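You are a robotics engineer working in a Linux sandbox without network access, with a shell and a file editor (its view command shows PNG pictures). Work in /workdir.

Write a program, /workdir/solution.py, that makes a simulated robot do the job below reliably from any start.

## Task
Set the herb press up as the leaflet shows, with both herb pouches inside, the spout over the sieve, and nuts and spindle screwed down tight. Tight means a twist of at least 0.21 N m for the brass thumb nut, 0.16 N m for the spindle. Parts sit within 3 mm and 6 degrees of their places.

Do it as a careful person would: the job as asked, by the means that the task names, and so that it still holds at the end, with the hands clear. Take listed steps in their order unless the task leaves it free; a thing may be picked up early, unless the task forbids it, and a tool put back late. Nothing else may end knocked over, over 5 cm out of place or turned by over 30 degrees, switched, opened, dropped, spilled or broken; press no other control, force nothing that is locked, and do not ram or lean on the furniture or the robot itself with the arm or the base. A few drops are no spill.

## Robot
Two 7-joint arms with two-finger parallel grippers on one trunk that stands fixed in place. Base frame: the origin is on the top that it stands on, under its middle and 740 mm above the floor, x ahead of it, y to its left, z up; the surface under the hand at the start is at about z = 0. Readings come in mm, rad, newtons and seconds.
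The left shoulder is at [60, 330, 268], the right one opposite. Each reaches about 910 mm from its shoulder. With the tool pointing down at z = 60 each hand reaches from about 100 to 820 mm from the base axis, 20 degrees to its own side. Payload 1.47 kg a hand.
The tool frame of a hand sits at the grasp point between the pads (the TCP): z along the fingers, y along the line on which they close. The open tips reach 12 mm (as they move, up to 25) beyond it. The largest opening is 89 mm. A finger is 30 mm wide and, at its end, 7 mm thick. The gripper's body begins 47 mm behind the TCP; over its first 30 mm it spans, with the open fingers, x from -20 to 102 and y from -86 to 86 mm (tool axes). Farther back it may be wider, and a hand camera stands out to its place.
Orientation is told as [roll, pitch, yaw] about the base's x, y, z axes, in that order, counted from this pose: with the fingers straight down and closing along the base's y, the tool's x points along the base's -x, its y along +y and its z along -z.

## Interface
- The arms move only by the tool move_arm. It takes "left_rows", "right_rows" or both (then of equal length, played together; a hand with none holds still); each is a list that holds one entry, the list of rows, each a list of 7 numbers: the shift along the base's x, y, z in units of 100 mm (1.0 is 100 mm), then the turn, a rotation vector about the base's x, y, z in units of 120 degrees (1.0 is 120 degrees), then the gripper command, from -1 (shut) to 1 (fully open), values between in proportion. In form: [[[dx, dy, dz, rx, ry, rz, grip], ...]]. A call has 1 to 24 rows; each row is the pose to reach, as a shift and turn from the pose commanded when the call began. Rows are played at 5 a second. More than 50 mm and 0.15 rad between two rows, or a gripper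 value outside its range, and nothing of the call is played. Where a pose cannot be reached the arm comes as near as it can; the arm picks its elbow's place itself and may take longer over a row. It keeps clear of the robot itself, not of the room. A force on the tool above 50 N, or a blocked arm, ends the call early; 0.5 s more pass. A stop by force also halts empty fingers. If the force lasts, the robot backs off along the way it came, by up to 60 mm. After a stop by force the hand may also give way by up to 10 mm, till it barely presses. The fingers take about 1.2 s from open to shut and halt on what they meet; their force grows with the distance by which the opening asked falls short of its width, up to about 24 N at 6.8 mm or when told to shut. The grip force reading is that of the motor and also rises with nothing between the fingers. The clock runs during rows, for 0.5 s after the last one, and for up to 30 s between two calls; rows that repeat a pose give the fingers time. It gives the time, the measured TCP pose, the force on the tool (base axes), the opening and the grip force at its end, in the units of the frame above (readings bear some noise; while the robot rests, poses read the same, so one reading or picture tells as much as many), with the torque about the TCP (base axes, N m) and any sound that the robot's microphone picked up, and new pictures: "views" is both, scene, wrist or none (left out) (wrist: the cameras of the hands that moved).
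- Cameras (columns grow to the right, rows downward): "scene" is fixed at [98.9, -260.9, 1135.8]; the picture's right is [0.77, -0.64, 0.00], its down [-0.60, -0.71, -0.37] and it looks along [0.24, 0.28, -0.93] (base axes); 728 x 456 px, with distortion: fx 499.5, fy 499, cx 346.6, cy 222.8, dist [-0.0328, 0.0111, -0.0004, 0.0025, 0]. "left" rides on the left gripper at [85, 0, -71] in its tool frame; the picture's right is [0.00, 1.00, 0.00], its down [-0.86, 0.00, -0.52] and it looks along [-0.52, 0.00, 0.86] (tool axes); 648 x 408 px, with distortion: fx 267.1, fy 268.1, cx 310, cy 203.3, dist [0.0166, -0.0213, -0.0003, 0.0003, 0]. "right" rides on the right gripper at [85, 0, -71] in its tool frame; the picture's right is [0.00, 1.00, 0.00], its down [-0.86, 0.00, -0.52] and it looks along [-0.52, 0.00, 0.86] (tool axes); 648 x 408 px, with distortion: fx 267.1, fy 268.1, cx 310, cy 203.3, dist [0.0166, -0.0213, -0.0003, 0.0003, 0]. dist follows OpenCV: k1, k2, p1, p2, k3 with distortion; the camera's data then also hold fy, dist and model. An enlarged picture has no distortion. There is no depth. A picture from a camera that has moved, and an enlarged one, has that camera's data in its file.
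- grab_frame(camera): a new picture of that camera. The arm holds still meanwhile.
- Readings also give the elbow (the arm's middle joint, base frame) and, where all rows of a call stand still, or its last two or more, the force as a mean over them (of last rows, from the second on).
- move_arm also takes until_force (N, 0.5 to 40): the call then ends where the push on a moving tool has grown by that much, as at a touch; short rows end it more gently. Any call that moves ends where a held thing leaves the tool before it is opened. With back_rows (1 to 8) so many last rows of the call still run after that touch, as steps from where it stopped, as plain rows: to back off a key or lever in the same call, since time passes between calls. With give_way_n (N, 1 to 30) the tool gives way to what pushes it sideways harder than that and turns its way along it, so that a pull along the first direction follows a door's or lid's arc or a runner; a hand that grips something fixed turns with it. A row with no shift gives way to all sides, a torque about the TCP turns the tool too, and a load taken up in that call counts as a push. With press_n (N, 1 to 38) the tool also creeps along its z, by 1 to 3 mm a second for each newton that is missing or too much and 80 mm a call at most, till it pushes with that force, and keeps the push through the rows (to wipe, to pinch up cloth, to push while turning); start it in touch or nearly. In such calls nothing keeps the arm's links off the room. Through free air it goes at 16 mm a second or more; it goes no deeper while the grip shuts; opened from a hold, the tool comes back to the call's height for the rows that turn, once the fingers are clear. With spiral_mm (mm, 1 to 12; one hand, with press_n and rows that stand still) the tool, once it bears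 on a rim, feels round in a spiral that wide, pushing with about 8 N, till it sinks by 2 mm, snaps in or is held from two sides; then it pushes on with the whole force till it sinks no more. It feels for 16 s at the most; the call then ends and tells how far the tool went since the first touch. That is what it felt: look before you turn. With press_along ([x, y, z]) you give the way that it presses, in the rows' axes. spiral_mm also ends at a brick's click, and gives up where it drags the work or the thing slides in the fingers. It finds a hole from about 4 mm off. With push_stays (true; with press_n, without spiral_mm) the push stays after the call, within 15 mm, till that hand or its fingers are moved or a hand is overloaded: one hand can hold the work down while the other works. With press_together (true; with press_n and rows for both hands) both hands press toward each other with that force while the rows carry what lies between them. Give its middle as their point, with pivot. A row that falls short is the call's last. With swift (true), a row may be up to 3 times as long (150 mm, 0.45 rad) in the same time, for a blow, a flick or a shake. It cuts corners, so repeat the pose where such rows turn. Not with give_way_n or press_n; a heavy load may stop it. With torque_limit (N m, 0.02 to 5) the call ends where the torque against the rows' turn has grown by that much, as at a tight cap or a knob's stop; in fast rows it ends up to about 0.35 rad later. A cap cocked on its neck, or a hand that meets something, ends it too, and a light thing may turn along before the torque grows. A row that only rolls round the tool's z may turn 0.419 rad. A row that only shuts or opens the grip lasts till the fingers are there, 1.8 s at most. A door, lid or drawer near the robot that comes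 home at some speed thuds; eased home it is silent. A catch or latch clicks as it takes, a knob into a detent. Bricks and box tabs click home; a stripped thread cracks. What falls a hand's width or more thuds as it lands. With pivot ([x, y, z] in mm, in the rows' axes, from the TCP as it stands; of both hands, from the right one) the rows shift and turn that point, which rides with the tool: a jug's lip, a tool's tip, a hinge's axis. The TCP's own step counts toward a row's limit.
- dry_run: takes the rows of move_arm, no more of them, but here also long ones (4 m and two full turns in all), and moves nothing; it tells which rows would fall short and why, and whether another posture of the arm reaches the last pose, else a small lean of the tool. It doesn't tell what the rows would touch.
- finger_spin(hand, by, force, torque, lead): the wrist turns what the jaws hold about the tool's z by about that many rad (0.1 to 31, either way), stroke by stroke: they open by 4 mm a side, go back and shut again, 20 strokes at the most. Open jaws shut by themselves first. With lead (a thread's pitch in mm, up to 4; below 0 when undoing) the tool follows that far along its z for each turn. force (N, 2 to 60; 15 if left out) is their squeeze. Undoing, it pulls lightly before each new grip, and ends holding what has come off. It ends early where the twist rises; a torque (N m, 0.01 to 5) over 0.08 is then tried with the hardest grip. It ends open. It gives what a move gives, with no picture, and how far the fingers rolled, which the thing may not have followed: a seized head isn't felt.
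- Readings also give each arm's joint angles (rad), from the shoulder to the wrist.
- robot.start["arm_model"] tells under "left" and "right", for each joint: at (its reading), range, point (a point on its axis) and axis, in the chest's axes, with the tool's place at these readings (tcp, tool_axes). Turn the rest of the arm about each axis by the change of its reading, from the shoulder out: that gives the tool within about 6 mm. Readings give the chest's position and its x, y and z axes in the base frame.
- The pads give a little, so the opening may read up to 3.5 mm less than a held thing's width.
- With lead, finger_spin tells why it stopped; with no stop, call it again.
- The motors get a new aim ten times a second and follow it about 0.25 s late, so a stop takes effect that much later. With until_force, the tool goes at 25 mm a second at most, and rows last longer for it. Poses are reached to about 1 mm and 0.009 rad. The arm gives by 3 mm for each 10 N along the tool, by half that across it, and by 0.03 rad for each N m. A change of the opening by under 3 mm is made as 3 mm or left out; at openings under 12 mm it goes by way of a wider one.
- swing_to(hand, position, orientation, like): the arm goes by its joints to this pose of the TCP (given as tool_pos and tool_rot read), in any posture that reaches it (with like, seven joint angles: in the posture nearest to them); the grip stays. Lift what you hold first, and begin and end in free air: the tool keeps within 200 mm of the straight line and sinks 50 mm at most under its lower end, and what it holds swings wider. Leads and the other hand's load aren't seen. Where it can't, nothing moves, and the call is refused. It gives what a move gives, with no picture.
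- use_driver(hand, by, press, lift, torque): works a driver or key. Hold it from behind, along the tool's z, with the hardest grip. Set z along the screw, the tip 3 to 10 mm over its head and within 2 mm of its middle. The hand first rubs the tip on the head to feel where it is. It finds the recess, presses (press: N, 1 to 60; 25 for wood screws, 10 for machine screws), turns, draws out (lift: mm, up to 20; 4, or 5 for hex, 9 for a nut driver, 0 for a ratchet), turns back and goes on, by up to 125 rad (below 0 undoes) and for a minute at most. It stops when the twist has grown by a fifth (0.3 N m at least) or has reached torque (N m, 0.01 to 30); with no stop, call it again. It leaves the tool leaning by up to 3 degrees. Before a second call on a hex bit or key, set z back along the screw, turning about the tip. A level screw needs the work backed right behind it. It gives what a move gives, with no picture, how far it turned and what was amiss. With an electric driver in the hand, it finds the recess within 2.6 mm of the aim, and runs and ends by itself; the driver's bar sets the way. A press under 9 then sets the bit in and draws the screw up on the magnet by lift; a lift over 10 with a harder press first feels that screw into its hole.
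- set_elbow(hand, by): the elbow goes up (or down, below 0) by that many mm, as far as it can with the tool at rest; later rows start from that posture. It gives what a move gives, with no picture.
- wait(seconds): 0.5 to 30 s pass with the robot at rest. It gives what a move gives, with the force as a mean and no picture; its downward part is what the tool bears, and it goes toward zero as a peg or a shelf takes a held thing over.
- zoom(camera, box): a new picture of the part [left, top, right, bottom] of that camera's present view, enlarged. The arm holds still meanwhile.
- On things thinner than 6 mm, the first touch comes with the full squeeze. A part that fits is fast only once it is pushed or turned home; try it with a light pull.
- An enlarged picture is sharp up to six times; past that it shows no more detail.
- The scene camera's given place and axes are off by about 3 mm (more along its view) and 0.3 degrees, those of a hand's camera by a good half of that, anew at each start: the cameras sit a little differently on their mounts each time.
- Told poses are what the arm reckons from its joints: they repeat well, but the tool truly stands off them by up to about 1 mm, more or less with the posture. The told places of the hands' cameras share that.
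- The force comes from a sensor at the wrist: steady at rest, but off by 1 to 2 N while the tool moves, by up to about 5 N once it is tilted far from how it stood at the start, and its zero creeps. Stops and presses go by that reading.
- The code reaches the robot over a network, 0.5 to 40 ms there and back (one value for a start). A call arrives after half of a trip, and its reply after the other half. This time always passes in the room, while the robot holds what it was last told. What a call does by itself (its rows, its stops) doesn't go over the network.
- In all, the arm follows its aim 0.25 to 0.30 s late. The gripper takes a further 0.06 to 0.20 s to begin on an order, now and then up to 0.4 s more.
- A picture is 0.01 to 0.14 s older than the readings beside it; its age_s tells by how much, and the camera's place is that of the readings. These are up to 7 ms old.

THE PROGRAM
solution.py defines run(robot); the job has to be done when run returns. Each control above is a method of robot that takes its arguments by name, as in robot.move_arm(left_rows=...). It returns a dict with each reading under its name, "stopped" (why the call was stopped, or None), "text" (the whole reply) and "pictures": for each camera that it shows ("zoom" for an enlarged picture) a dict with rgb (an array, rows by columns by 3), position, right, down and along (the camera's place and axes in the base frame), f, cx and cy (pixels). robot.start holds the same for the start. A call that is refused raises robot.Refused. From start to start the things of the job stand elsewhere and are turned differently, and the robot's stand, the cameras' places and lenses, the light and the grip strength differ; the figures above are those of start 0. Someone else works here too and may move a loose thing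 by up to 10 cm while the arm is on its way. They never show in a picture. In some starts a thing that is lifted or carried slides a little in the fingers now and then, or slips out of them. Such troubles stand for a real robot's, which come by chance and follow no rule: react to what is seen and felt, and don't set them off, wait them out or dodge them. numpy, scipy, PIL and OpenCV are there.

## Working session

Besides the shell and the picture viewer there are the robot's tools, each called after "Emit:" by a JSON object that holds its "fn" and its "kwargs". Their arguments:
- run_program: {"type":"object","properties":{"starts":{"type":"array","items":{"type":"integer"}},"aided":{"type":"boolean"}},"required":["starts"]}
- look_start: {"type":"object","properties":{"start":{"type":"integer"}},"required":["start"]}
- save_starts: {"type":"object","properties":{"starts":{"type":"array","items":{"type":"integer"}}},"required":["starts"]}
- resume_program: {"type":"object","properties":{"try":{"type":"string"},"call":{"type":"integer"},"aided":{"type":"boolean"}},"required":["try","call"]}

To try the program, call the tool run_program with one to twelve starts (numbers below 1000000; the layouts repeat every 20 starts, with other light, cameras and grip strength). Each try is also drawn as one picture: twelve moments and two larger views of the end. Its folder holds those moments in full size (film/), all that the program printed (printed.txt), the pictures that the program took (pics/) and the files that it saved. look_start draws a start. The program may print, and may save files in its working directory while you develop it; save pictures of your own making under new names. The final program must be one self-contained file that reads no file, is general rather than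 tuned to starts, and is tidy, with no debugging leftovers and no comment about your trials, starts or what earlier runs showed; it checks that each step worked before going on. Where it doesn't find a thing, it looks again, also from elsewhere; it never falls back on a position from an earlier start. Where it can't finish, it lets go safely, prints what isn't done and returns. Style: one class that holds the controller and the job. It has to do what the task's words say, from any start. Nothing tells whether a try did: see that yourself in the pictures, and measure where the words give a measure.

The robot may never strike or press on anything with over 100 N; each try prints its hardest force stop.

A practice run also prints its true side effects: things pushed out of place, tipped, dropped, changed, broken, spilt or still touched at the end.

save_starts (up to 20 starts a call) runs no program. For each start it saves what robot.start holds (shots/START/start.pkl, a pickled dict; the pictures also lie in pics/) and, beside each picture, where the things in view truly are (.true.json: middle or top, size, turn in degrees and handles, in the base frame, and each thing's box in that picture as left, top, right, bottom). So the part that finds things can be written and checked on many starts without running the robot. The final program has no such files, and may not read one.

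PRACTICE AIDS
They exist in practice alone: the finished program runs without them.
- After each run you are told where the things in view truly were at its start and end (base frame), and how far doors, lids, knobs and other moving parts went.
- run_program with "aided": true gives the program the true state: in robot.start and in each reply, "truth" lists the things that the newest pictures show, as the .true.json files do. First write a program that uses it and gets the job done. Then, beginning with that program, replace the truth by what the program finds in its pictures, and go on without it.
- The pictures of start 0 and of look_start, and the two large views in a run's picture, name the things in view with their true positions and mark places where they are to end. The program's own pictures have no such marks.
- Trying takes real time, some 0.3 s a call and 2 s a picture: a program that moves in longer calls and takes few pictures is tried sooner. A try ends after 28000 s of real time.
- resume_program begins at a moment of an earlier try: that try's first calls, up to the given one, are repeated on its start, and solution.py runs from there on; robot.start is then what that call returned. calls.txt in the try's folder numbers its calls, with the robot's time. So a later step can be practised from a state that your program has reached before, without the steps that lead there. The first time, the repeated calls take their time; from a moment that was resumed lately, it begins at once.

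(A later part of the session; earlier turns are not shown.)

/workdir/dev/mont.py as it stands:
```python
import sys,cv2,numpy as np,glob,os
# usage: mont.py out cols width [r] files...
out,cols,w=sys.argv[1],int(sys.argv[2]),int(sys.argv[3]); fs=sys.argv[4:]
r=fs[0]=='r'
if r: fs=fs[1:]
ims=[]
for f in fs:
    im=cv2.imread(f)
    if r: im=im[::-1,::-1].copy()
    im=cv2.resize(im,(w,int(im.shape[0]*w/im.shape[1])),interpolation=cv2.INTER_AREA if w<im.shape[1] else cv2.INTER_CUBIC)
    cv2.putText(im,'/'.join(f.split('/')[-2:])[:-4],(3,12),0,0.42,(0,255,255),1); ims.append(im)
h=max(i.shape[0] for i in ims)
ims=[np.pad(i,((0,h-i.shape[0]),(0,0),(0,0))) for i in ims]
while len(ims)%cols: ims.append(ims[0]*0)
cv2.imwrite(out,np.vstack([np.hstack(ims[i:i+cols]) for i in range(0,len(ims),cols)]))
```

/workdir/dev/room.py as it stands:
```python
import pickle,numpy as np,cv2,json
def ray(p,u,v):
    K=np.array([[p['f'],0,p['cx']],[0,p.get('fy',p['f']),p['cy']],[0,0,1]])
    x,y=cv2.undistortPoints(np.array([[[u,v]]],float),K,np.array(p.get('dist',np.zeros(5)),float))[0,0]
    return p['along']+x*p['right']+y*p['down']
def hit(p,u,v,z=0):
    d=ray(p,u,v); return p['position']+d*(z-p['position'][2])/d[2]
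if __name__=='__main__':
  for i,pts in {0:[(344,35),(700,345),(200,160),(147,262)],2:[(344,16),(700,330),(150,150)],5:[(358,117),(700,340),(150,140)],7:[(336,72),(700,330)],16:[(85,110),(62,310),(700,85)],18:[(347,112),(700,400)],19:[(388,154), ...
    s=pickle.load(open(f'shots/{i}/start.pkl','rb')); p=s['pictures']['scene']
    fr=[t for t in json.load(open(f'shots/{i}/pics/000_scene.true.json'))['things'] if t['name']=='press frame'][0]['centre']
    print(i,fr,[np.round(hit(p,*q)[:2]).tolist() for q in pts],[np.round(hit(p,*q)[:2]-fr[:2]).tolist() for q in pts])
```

Emit:
{"fn": "run_program", "kwargs": {"starts": [19], "aided": true}}

```text
start 19: the program ran to its end; ended at 46 s after 49 calls; force stops 0; side effects: none; picture: runs/004_start19/film.png
truly, at the start (base frame, mm): white beaker middle [134.0, -110.0, 18.0], turned -121.0 degrees; red sieve middle [253.0, 215.0, 11.0], turned 75.0 degrees; drip pan middle [244.0, 91.0, 12.0], turned -85.0 degrees; drain disc middle [374.0, 249.0, 5.0], turned 151.0 degrees; perforated sleeve middle [408.0, 84.0, 31.0], turned -63.0 degrees; herb pouch middle [517.0, 100.0, 10.0], turned 0.0 degrees; white plunger middle [186.0, -323.0, 18.0], turned -77.0 degrees; green crossbar middle [351.0, -390.0, 8.0], turned -88.0 degrees; brass thumb nut middle [436.0, -295.0, 38.0], turned 90.0 degrees; brass thumb nut middle [436.0, -345.0, 38.0], turned 90.0 degrees; spindle middle [431.0, -435.0, 23.0], turned -88.0 degrees; press frame middle [319.0, -110.0, 95.0], turned -90.0 degrees; press leaflet middle [591.0, -359.0, 133.0], turned -91.0 degrees
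truly, at the end (base frame, mm): white beaker middle [134.0, -110.0, 18.0], turned -121.0 degrees; red sieve middle [253.0, 215.0, 11.0], turned 75.0 degrees; drip pan middle [244.0, 91.0, 12.0], turned -85.0 degrees; drain disc middle [374.0, 249.0, 5.0], turned 151.0 degrees; perforated sleeve middle [408.0, 84.0, 31.0], turned -63.0 degrees; herb pouch middle [517.0, 100.0, 10.0], turned 0.0 degrees; white plunger middle [186.0, -323.0, 18.0], turned -77.0 degrees; green crossbar middle [351.0, -390.0, 8.0], turned -88.0 degrees; brass thumb nut middle [436.0, -295.0, 38.0], turned 90.0 degrees; brass thumb nut middle [436.0, -345.0, 38.0], turned 90.0 degrees; spindle middle [431.0, -435.0, 23.0], turned -88.0 degrees; stepped side middle [301.0, -739.0, 76.0], turned 0.0 degrees; stepped side middle [371.0, -739.0, 76.0], turned 0.0 degrees; yellow price strip middle [241.0, -735.0, 22.0], turned -90.0 degrees; blue header sign middle [441.0, -735.0, 47.0], turned -90.0 degrees; press leaflet middle [591.0, -359.0, 133.0], turned -91.0 degrees
[0.0, -6.283]
the right forearm leant on something, up to 52 N
chest position: [-0.0, 0.2, 268.1]
chest axes: [[1.0, 0.0, 0.0001], [0.0, 1.0, -0.0001], [-0.0001, 0.0001, 1.0]]
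hardest press of base, trunk or arm so far: 51 N
stops so far: 2
stopped in row 2 (right hand): the arm was blocked (forearm on something outside); the commanded pose is now the measured one
    [306.3, -494.2, 119.1]
0.75 18.3 stopped in row 6 (right hand): the arm was blocked (forearm on something outside); the commanded pose is now the measured one 78.1 0.0 [309.0, -492.8, 113.7] [-0.2, 0.0, 0.2] [-2.157, -1.936, 1.166, 2.679, 1.428, 2.096, 3.061]
    [308.3, -492.8, 123.6]
0.5 21.8 stopped in row 7 (right hand): the arm was blocked (forearm on something outside); the commanded pose is now the measured one 67.0 0.0 [311.2, -490.7, 115.6] [-0.2, -0.3, -0.2] [-2.161, -1.943, 1.155, 2.679, 1.433, 2.112, 3.061]
    [311.0, -490.9, 125.6]
0.25 25.6 stopped in row 7 (right hand): the arm was blocked (forearm on something outside); the commanded pose is now the measured one 55.9 0.1 [312.0, -490.4, 117.9] [0.3, -0.1, 0.1] [-2.173, -1.953, 1.141, 2.686, 1.445, 2.133, 3.058]
    [313.3, -490.1, 128.1]
0 29.1 stopped in row 6 (right hand): the arm was blocked (forearm on something outside); the commanded pose is now the measured one 44.8 0.1 [312.9, -489.9, 118.4] [0.0, 0.2, 0.0] [-2.175, -1.953, 1.138, 2.683, 1.443, 2.135, 3.056]
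    [313.1, -489.8, 129.1]
-0.25 33.2 stopped in row 9 (right hand): the arm was blocked (forearm on something outside); the commanded pose is now the measured one 32.9 0.0 [314.5, -488.3, 118.6] [0.2, -0.1, 0.2] [-2.175, -1.96, 1.134, 2.695, 1.461, 2.149, 3.061]
    [313.9, -488.7, 128.4]
-0.5 37.2 stopped in row 8 (right hand): the arm was blocked (forearm on something outside); the commanded pose is now the measured one 21.8 0.1 [315.0, -486.7, 120.5] [0.2, 0.0, 0.0] [-2.183, -1.969, 1.122, 2.704, 1.473, 2.168, 3.063]
    [315.4, -486.7, 130.5]
-0.75 40.9 stopped in row 7 (right hand): the arm was blocked (forearm on something outside); the commanded pose is now the measured one 10.7 0.1 [316.9, -485.3, 123.5] [0.2, -0.1, 0.1] [-2.197, -1.984, 1.105, 2.712, 1.485, 2.197, 3.061]
    [316.7, -485.3, 133.0]
-1 44.7 stopped in row 8 (right hand): the arm was blocked (forearm on something outside); the commanded pose is now the measured one 0.0 22.8 [317.2, -484.2, 125.3] [0.2, -0.1, 0.4] [-2.206, -1.998, 1.093, 2.723, 1.499, 2.22, 3.067]
    [318.2, -483.7, 135.1]
```

```bash
cd /workdir; R=runs/004_start19; head -32 $R/printed.txt | cut -c1-700; python3 dev/mont.py dev/a.png 3 600 $R/{frame,drip_pan,red_sieve,white_plunger,brass_thumb_nut,spindle,g0,g1,g1_1,g1_-1,w0,w-1}.png
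```

```text
{'stopped': None, 'text': "right hand would fall short: row 2, 3 (row 2: the arm would meet the robot's body; short by 0.0 mm and 0.157 rad; no clear posture reaches the last pose from here)", 'right hand would fall short': "row 2, 3 (row 2: the arm would meet the robot's body; short by 0.0 mm and 0.157 rad; no clear posture reaches the last pose from here)", 'truth': [{'name': 'white beaker', 'centre': [134.0, -110.0, 18.0], 'size': [44.0, 44.0, 36.0], 'yaw': -121.0, 'tilt': 0, 'foot_top_z': [0.0, 36.0]}, {'name': 'red sieve', 'centre': [253.0, 215.0, 11.0], 'size': [47.0, 47.0, 21.0], 'yaw': 75.0, 'tilt': 0, 'foot_top_z': [0.0, 21.0]}, {'name': 'drip pan', 'centre': [244.0, 91.0, 12.0], 's
[-1.759, -1.031, 1.044, 2.681, 0.878, 1.302, 1.796]
t: 8.1
left_tool_pos: [449.1, 111.0, 269.0]
left_tool_rot: [0.002, 0.0, 0.0]
left_ft_force: [-0.1, -0.1, 0.1]
left_moment: [0.02, -0.02, 0.0]
left_grip_width: 88.8
left_finger_force: 0.0
left_joint angles: [0.565, -0.101, -0.051, 2.033, -0.007, 1.21, -2.623]
left_elbow: [80.9, 320.0, 564.9]
right_tool_pos: [299.9, -499.8, 149.9]
right_tool_rot: [0.0, -0.005, -1.575]
right_ft_force: [-0.3, 0.0, 0.1]
right_moment: [-0.02, -0.02, 0.01]
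right_grip_width: 88.8
right_finger_force: 0.1
right_joint angles: [-2.145, -1.726, 1.086, 2.62, 1.218, 1.939, 3.065]
right_elbow: [257.9, -108.9, 247.0]
right joints allow a turn about the tool's z of: [0.0, -6.283]
chest position: [-0.0, 0.2, 268.1]
chest axes: [[1.0, 0.0, 0.0], [0.0, 1.0, 0.0], [0.0, 0.0, 1.0]] [-2.145, -1.726, 1.086, 2.62, 1.218, 1.939, 3.065]
1 14.8 stopped in row 2 (right hand): the arm was blocked (forearm on something outside); the commanded pose is now the measured one 88.8 0.1 [306.9, -493.7, 110.2] [-0.1, 0.1, 0.3] [-2.145, -1.927, 1.183, 2.683, 1.428, 2.077, 3.067]
t: 14.8
left_tool_pos: [449.2, 110.9, 269.1]
left_tool_rot: [0.002, 0.0, 0.0]
left_ft_force: [0.0, -0.2, -0.1]
left_moment: [0.03, -0.01, 0.0]
left_grip_width: 88.8
left_finger_force: 0.1
left_joint angles: [0.565, -0.099, -0.051, 2.032, -0.007, 1.211, -2.623]
left_elbow: [80.9, 320.0, 564.9]
```

View /workdir/dev/a.png

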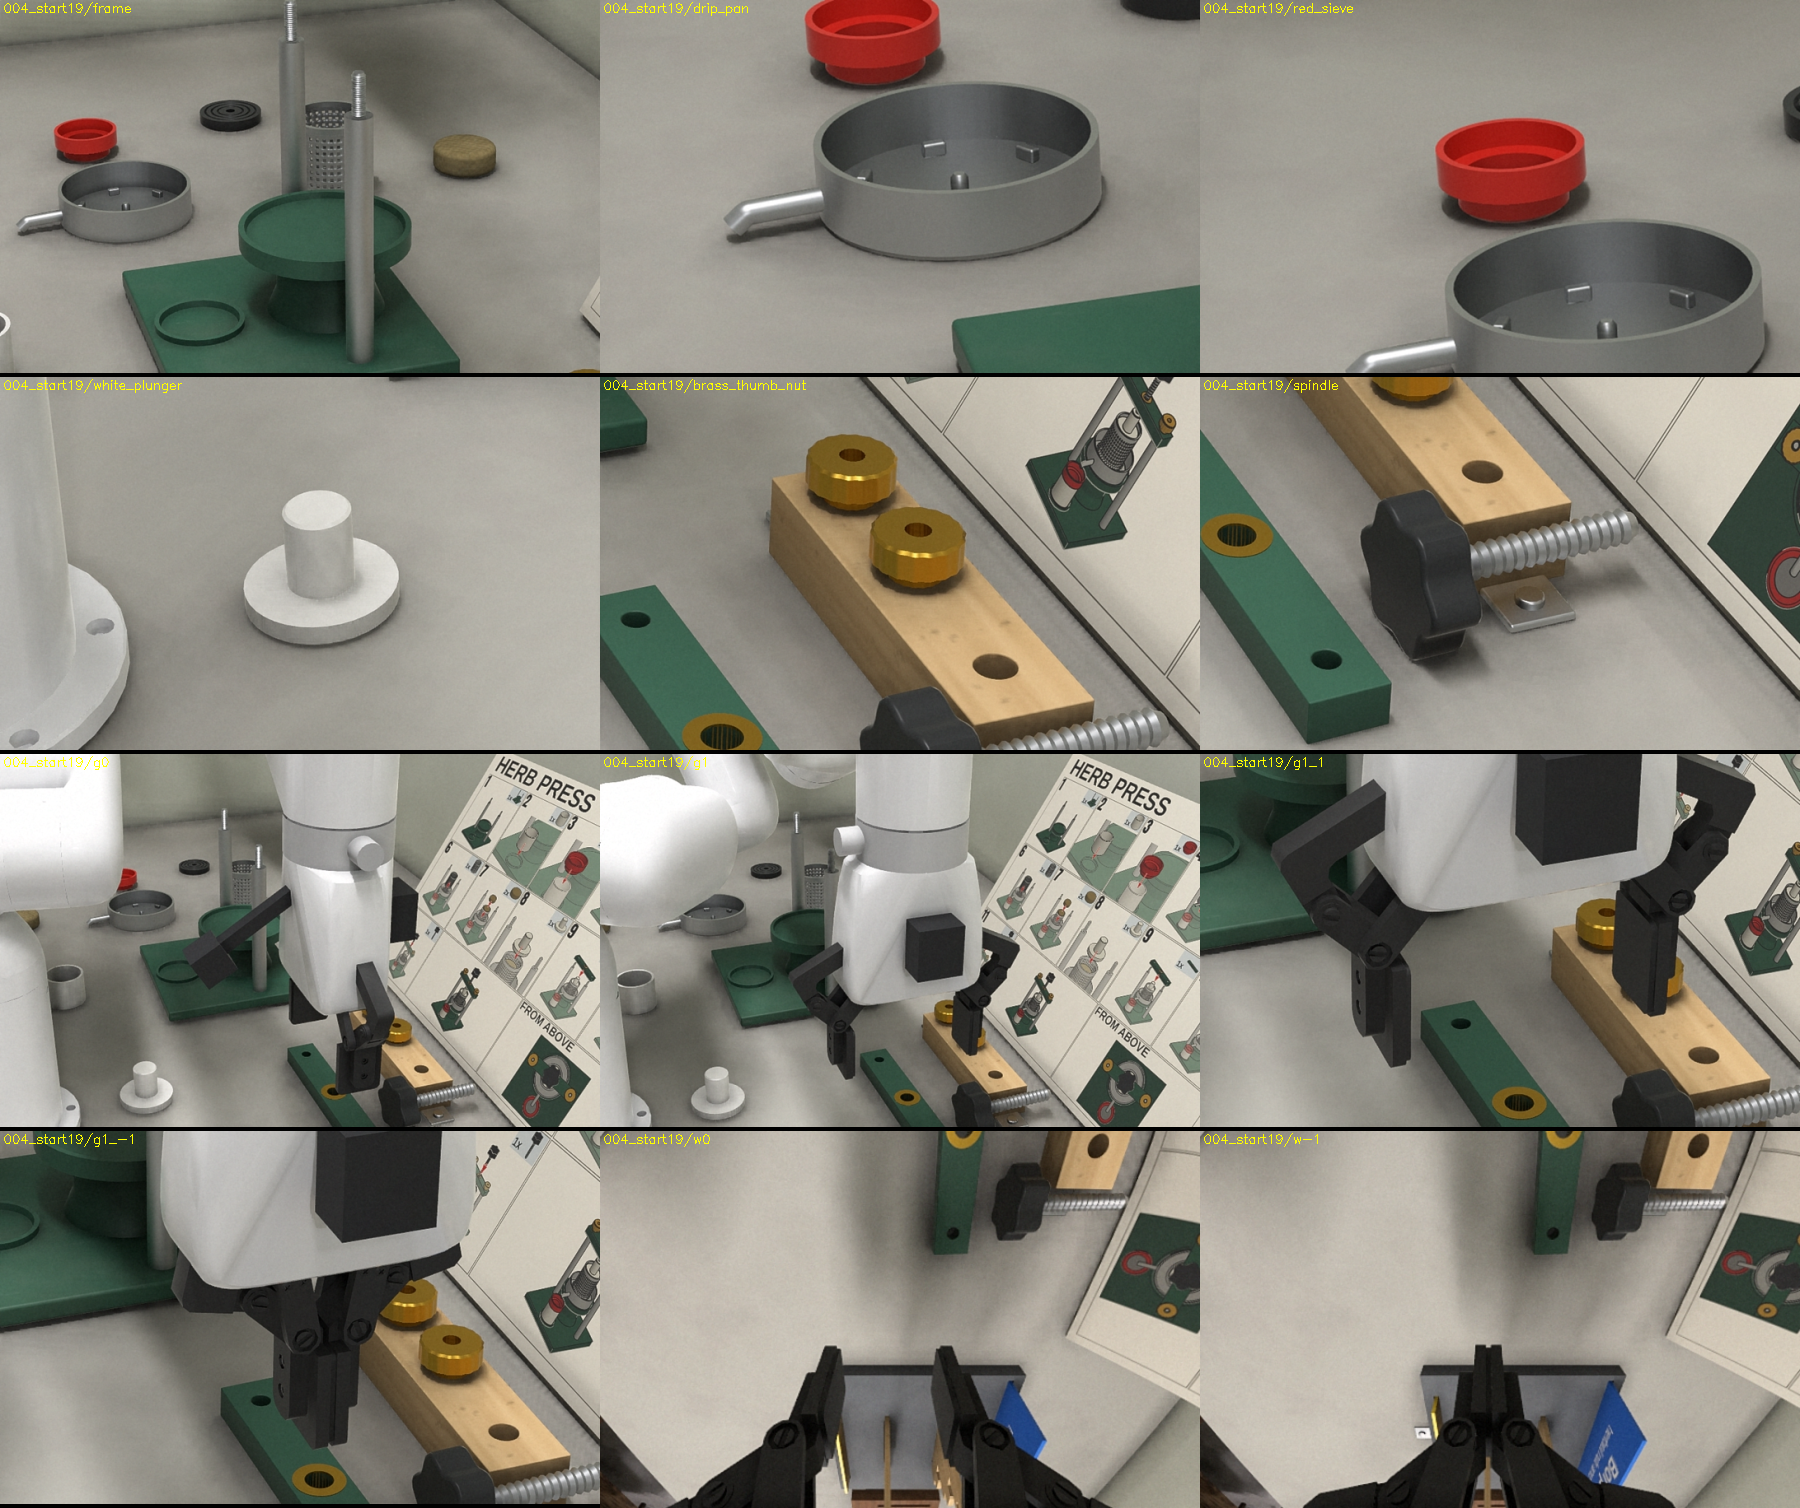

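```bash
cd /workdir; ls . dev runs; python3 - <<'E'
import pickle,numpy as np
from scipy.spatial.transform import Rotation as Ro
np.set_printoptions(precision=3,suppress=True,linewidth=150)
for st in (0,5):
  s=pickle.load(open(f'shots/{st}/start.pkl','rb'))
  for h in ('left','right'):
    m=s['arm_model'][h]
    P=np.array(m['point'],float);A=np.array(m['axis'],float);A/=np.linalg.norm(A,axis=1)[:,None];t=np.array(m['tcp'],float);T=np.array(m['tool_axes']).T
    for i in range(7):
        R=Ro.from_rotvec(-m['at'][i]*A[i]).as_matrix()
        P[i+1:]=(P[i+1:]-P[i])@R.T+P[i];A[i+1:]=A[i+1:]@R.T;t=R@(t-P[i])+P[i];T=R@T
    print(h);print(np.hstack([P,A]));print(t,T)
E
```

```text
.:
dev
pics
runs
shots
solution.py
start0

dev:
a.png
b.png
base0.py
c.png
d.png
lay.py
mont.py
room.py
sc0.png
sc12.png
sc16.png
sc4.png
sc8.png

runs:
002_start5
003_start5
004_start19
left
[[ 60.    330.      0.      0.      0.     -1.   ]
 [ 60.    330.      0.     -0.      1.      0.   ]
 [ 60.008 329.969 292.973   0.      0.     -1.   ]
 [112.497 330.013 293.006  -0.      1.     -0.   ]
 [ 34.897 330.024 635.532   0.     -0.     -1.   ]
 [ 34.897 330.024 635.532   0.      1.     -0.   ]
 [-41.076 329.952 732.593   0.     -0.     -1.   ]]
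[-41.088 329.89  882.393] [[-1.  0. -0.]
 [-0. -1.  0.]
 [-0.  0.  1.]]
right
[[  60.    -330.       0.       0.       0.       1.   ]
 [  60.    -330.       0.       0.       1.       0.   ]
 [  60.058 -330.005  293.072    0.      -0.       1.   ]
 [ 112.463 -330.033  293.011    0.       1.       0.   ]
 [  34.949 -330.063  635.589    0.       0.       1.   ]
 [  34.949 -330.063  635.589    0.       1.       0.   ]
 [ -41.024 -330.047  732.637    0.      -0.       1.   ]]
[ -40.999 -330.053  882.437] [[-1. -0.  0.]
 [ 0. -1. -0.]
 [ 0. -0.  1.]]
left
[[ 60.    330.      0.      0.      0.     -1.   ]
 [ 60.    330.      0.     -0.      1.      0.   ]
 [ 60.075 329.989 293.043   0.      0.     -1.   ]
 [112.483 330.033 293.029  -0.      1.      0.   ]
 [ 34.893 329.944 635.581   0.      0.     -1.   ]
 [ 34.893 329.944 635.581  -0.      1.      0.   ]
 [-41.122 329.959 732.586   0.      0.     -1.   ]]
[-41.177 329.919 882.386] [[-1.  0. -0.]
 [-0. -1. -0.]
 [-0. -0.  1.]]
right
[[  60.    -330.       0.       0.       0.       1.   ]
 [  60.    -330.       0.       0.       1.       0.   ]
 [  59.99  -330.054  293.061   -0.       0.       1.   ]
 [ 112.537 -329.998  292.993   -0.       1.       0.   ]
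 [  34.985 -330.048  635.414   -0.       0.       1.   ]
 [  34.985 -330.048  635.414   -0.       1.       0.   ]
 [ -41.033 -330.004  732.413   -0.      -0.       1.   ]]
[ -41.006 -329.992  882.214] [[-1.  0. -0.]
 [-0. -1. -0.]
 [-0. -0.  1.]]
```

```bash
cd /workdir; cat > dev/ovl.py <<'E'
import pickle,numpy as np,cv2,sys
from scipy.spatial.transform import Rotation as Ro
def project(p,X):
    X=np.asarray(X,float)-p['position']; z=X@p['along']; x=X@p['right']/z; y=X@p['down']/z
    if 'dist' in p:
        k1,k2,p1,p2,k3=p['dist']; r=x*x+y*y; g=1+r*(k1+r*(k2+r*k3))
        x,y=x*g+2*p1*x*y+p2*(r+2*x*x),y*g+p1*(r+2*y*y)+2*p2*x*y
    return np.stack([p['f']*x+p['cx'],p.get('fy',p['f'])*y+p['cy']],-1),z
def zero(m):
    P=np.array(m['point'],float);A=np.array(m['axis'],float);A/=np.linalg.norm(A,axis=1)[:,None];t=np.array(m['tcp'],float);T=np.array(m['tool_axes']).T
    for i in range(7):
        R=Ro.from_rotvec(-m['at'][i]*A[i]).as_matrix()
        P[i+1:]=(P[i+1:]-P[i])@R.T+P[i];A[i+1:]=A[i+1:]@R.T;t=R@(t-P[i])+P[i];T=R@T
    return P,A,t,T
def links(P,A,q):
    R=np.eye(3);t=np.zeros(3);o=[(R,t)]
    for i in range(7):
        Q=Ro.from_rotvec(q[i]*A[i]).as_matrix(); t=t+R@(P[i]-Q@P[i]); R=R@Q; o.append((R,t))
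    return o
# link, x,y,z from the shoulder with all joints at zero, radius
B=[(0,0,0,-230,60),(0,0,0,-160,52),(1,0,0,-80,52),(1,0,15,0,58),
(2,0,85,0,58),(2,0,85,60,52),(2,0,55,125,58),(2,0,0,150,52),(2,0,0,195,50),
(3,25,0,245,52),(3,52,-15,293,56),
(4,52,-85,293,54),(4,25,-85,345,50),(4,-10,-50,400,55),(4,-25,0,425,48),(4,-25,0,470,47),
(5,-25,15,520,48),(5,-25,58,575,45),(5,-25,65,635,46),
(6,-25,0,635,48),(6,-101,0,630,48),(6,-101,0,690,42)]
if __name__=='__main__':
  ims=[]
  for st in map(int,sys.argv[1:]):
    s=pickle.load(open(f'shots/{st}/start.pkl','rb'));p=s['pictures']['scene'];im=cv2.resize(p['rgb'][:,:,::-1],None,fx=1.25,fy=1.25)
    for h in('left','right'):
        P,A,t,T=zero(s['arm_model'][h]);L=links(P,A,s[h+'_joint angles'])
        for k,x,y,z,r in B:
            X=L[k][0]@(P[0]+[x,y,z])+L[k][1]+s['chest position']
            u,d=project(p,X)
            if d>100: cv2.circle(im,tuple((u*1.25).astype(int)),int(1.25*r*p['f']/d),[(0,0,255),(0,160,0),(255,0,0)][k%3],1)
    ims.append(im)
  cv2.imwrite('dev/a.png',np.vstack([np.hstack(ims[:2]),np.hstack(ims[2:4])]))
E
python3 dev/ovl.py 1 13 8 9
```

```text
(no output)
```

View /workdir/dev/a.png

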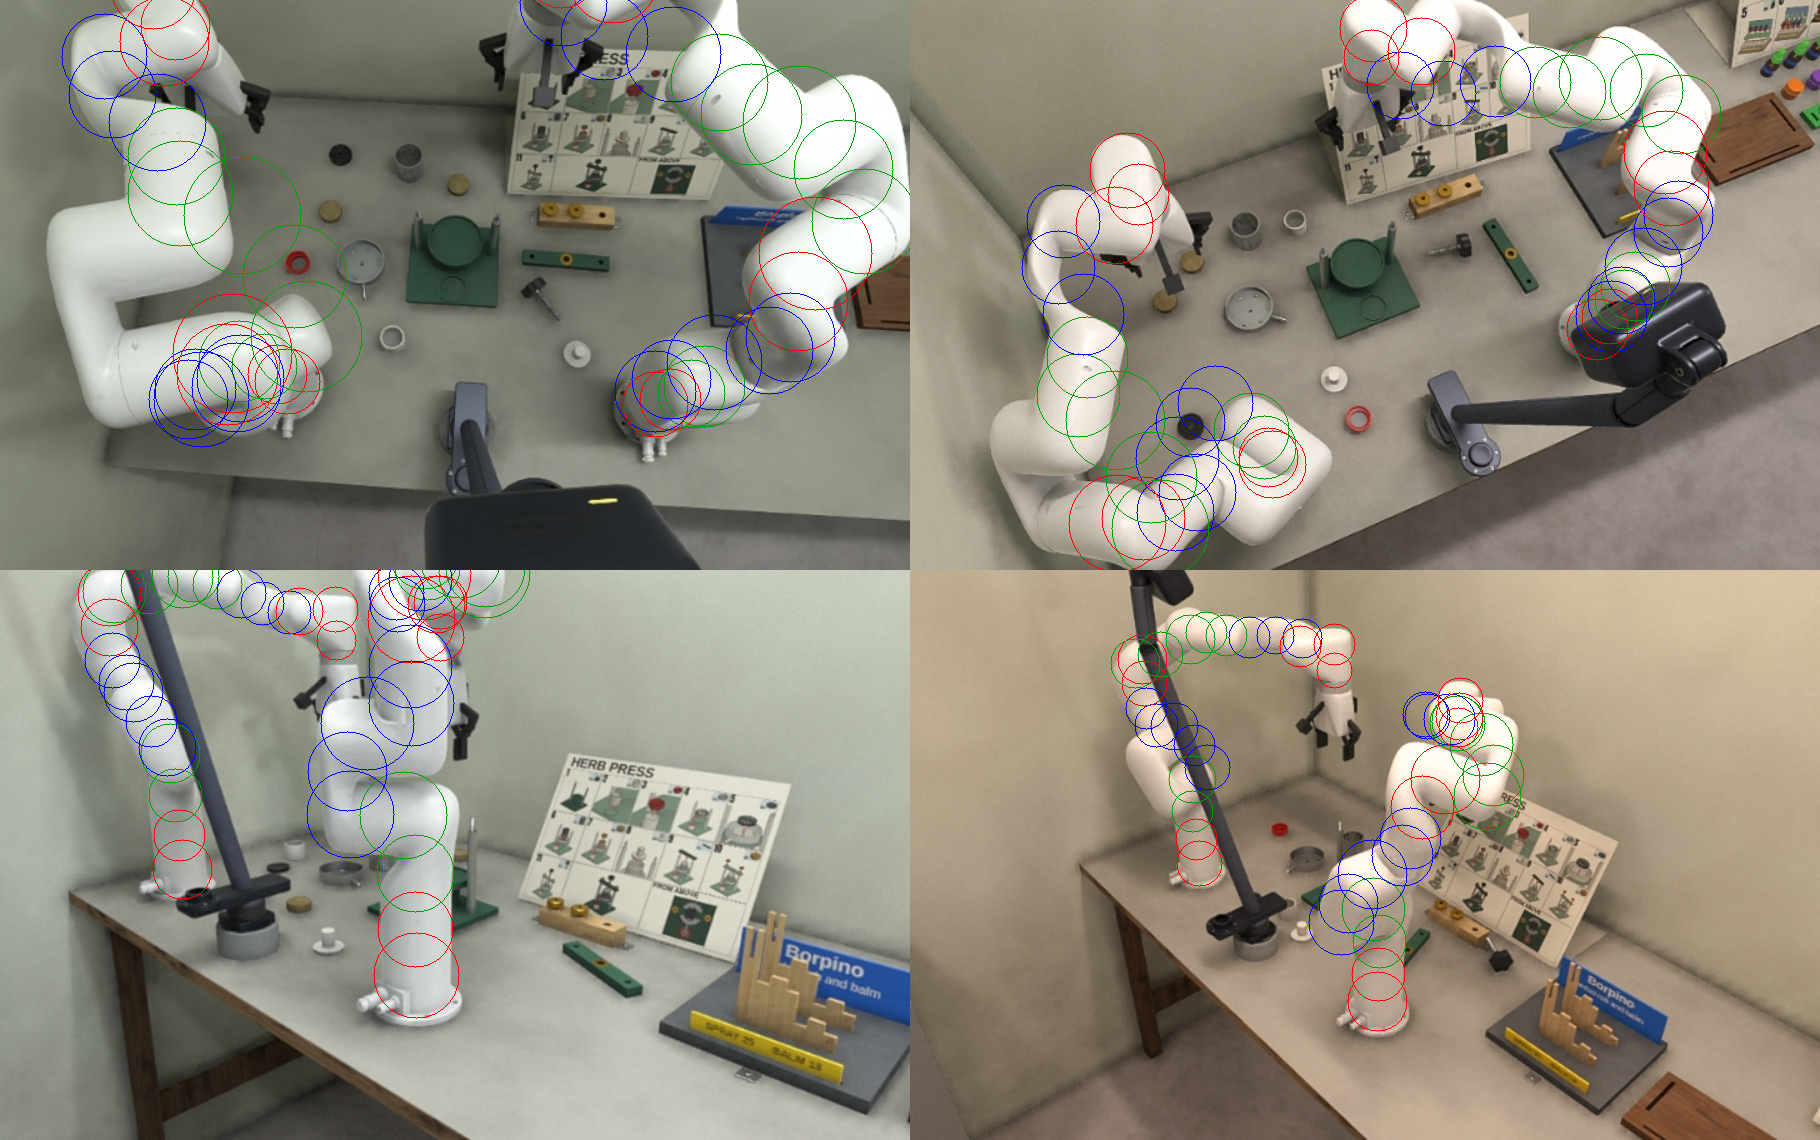

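```bash
cd /workdir; cat > dev/tri.py <<'E'
import pickle,numpy as np,cv2,json,sys
sys.path.insert(0,'dev')
from room import ray,hit
np.set_printoptions(precision=0,suppress=True)
S={i:pickle.load(open(f'shots/{i}/start.pkl','rb')) for i in range(20)}
FR={i:np.array([t for t in json.load(open(f'shots/{i}/pics/000_scene.true.json'))['things'] if t['name']=='press frame'][0]['centre'])*[1,1,0] for i in range(20)}
def tri(obs,rel=False):
    A=np.zeros((3,3));b=np.zeros(3)
    for i,u,v in obs:
        p=S[i]['pictures']['scene'];d=ray(p,u,v);d/=np.linalg.norm(d);M=np.eye(3)-np.outer(d,d);A+=M;b+=M@(p['position']-(FR[i] if rel else 0))
    return np.linalg.solve(A,b)
print('mast root',tri([(8,188,252),(9,272,270),(13,434,330-0),(2,222,292),(12,445,315)]))
print('bracket front',tri([(8,226,250),(9,296,264),(13,427,303),(2,252,276),(12,420,293)]))
print('bracket rear',tri([(8,155,258),(9,250,276),(13,455,365),(2,200,310),(12,478,346)]))
print('mast top',tri([(9,190,62),(13,580,328),(2,48,230),(11,245,103)]))
print('head',tri([(9,208,10),(13,597,265),(2,42,178),(11,252,75)]))
print('leaflet tl',tri([(5,477,119),(8,456,148),(18,466,119),(19,509,115)],True),'tr',tri([(5,673,247),(8,632,172),(18,670,249),(19,718,201)],True))
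print('leaflet bl',hit(S[5]['pictures']['scene'],399,247)-FR[5],'br',hit(S[5]['pictures']['scene'],541,411)-FR[5])
for i,pts in {8:[(528,366),(695,433)],9:[(461,372),(551,434),(605,382)],4:[(375,400)],16:[(624,263),(595,168)],1:[(566,260),(560,172)]}.items():
    print(i,[hit(S[i]['pictures']['scene'],*q,8)-FR[i] for q in pts])
E
python3 dev/tri.py
sed -i 's/(5,-25,15,520,48),(5,-25,58,575,45),(5,-25,65,635,46)/(5,-25,-15,520,48),(5,-25,-55,575,42),(5,-25,-60,635,45)/; s/P\[0\]+\[x,y,z\]/P[0]+[x,y*(1 if h=="right" else -1),z]/' dev/ovl.py; python3 dev/ovl.py 1 13 16 12
python3 - <<'E'
import sys;sys.path.insert(0,'dev')
from ovl import *
import itertools
def boxes(w):
    h=w/2; ext=np.sqrt(55**2-(h-9)**2)-30
    out=[((-20,20),(-53,53),(-75,-47)),((-38,38),(-50,50),(-150,-75)),((-62,-30),(-17,17),(-122,-88)),((70,112),(-16,16),(-96,-47)),((30,80),(-8,8),(-135,-85)),((-40,40),(-40,40),(-180,-150))]
    for s in(1,-1):
        out+=[((-15,15),(s*h,s*(h+7)),(ext-12,ext)),((-15,15),(s*h,s*(h+15)),(ext-45,ext-12)),((-18,18),(s*h*.5,s*(h+28)),(-60,ext-45)),((-10,10),(s*40,s*(h*.55+62)),(-85,-40))]
    return out
ims=[]
for n,pos,yaw,w in(('g0',[300,-500,150],0,89),('g1',[300,-500,150],-1.575,89),('g1_1',[300,-500,150],-1.575,89),('g1_-1',[300,-500,150],-1.575,0)):
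    p=pickle.load(open(f'runs/004_start19/{n}.pkl','rb'));im=cv2.convertScaleAbs(p['rgb'][:,:,::-1],alpha=1.3,beta=20).copy()
    R=Ro.from_euler('z',yaw).as_matrix()@np.diag([-1.,1,-1])
    for b in boxes(w):
        C=np.array(list(itertools.product(*b)),float);u,_=project(p,C@R.T+pos);u=u.astype(int)
        for i in range(8):
            for k in(1,2,4):
                if not i&k: cv2.line(im,tuple(u[i]),tuple(u[i|k]),(0,0,255),1)
    ims.append(cv2.resize(im,(728,454)))
cv2.imwrite('dev/b.png',np.vstack([np.hstack(ims[:2]),np.hstack(ims[2:])]))
a=cv2.imread('dev/a.png');cv2.imwrite('dev/a.png',cv2.resize(a,None,fx=.7,fy=.7,interpolation=cv2.INTER_AREA))
E
```

```text
mast root [ -6.   9. 110.]
bracket front [66. -0. 97.]
bracket rear [-81.   4. 119.]
mast top [-161.   -0.  710.]
head [-119.   -5.  816.]
leaflet tl [309. -60. 268.] tr [ 314. -471.  269.]
leaflet bl [188.  -5.   0.] br [ 183. -438.    0.]
8 [array([-101., -509.,    8.]), array([-105., -758.,    8.])]
9 [array([ -92., -501.,    8.]), array([ -87., -748.,    8.]), array([ 139., -746.,    8.])]
4 [array([ -89., -495.,    8.])]
16 [array([ -92., -498.,    8.]), array([ 128., -498.,    8.])]
1 [array([ -97., -489.,    8.]), array([ 136., -495.,    8.])]
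```

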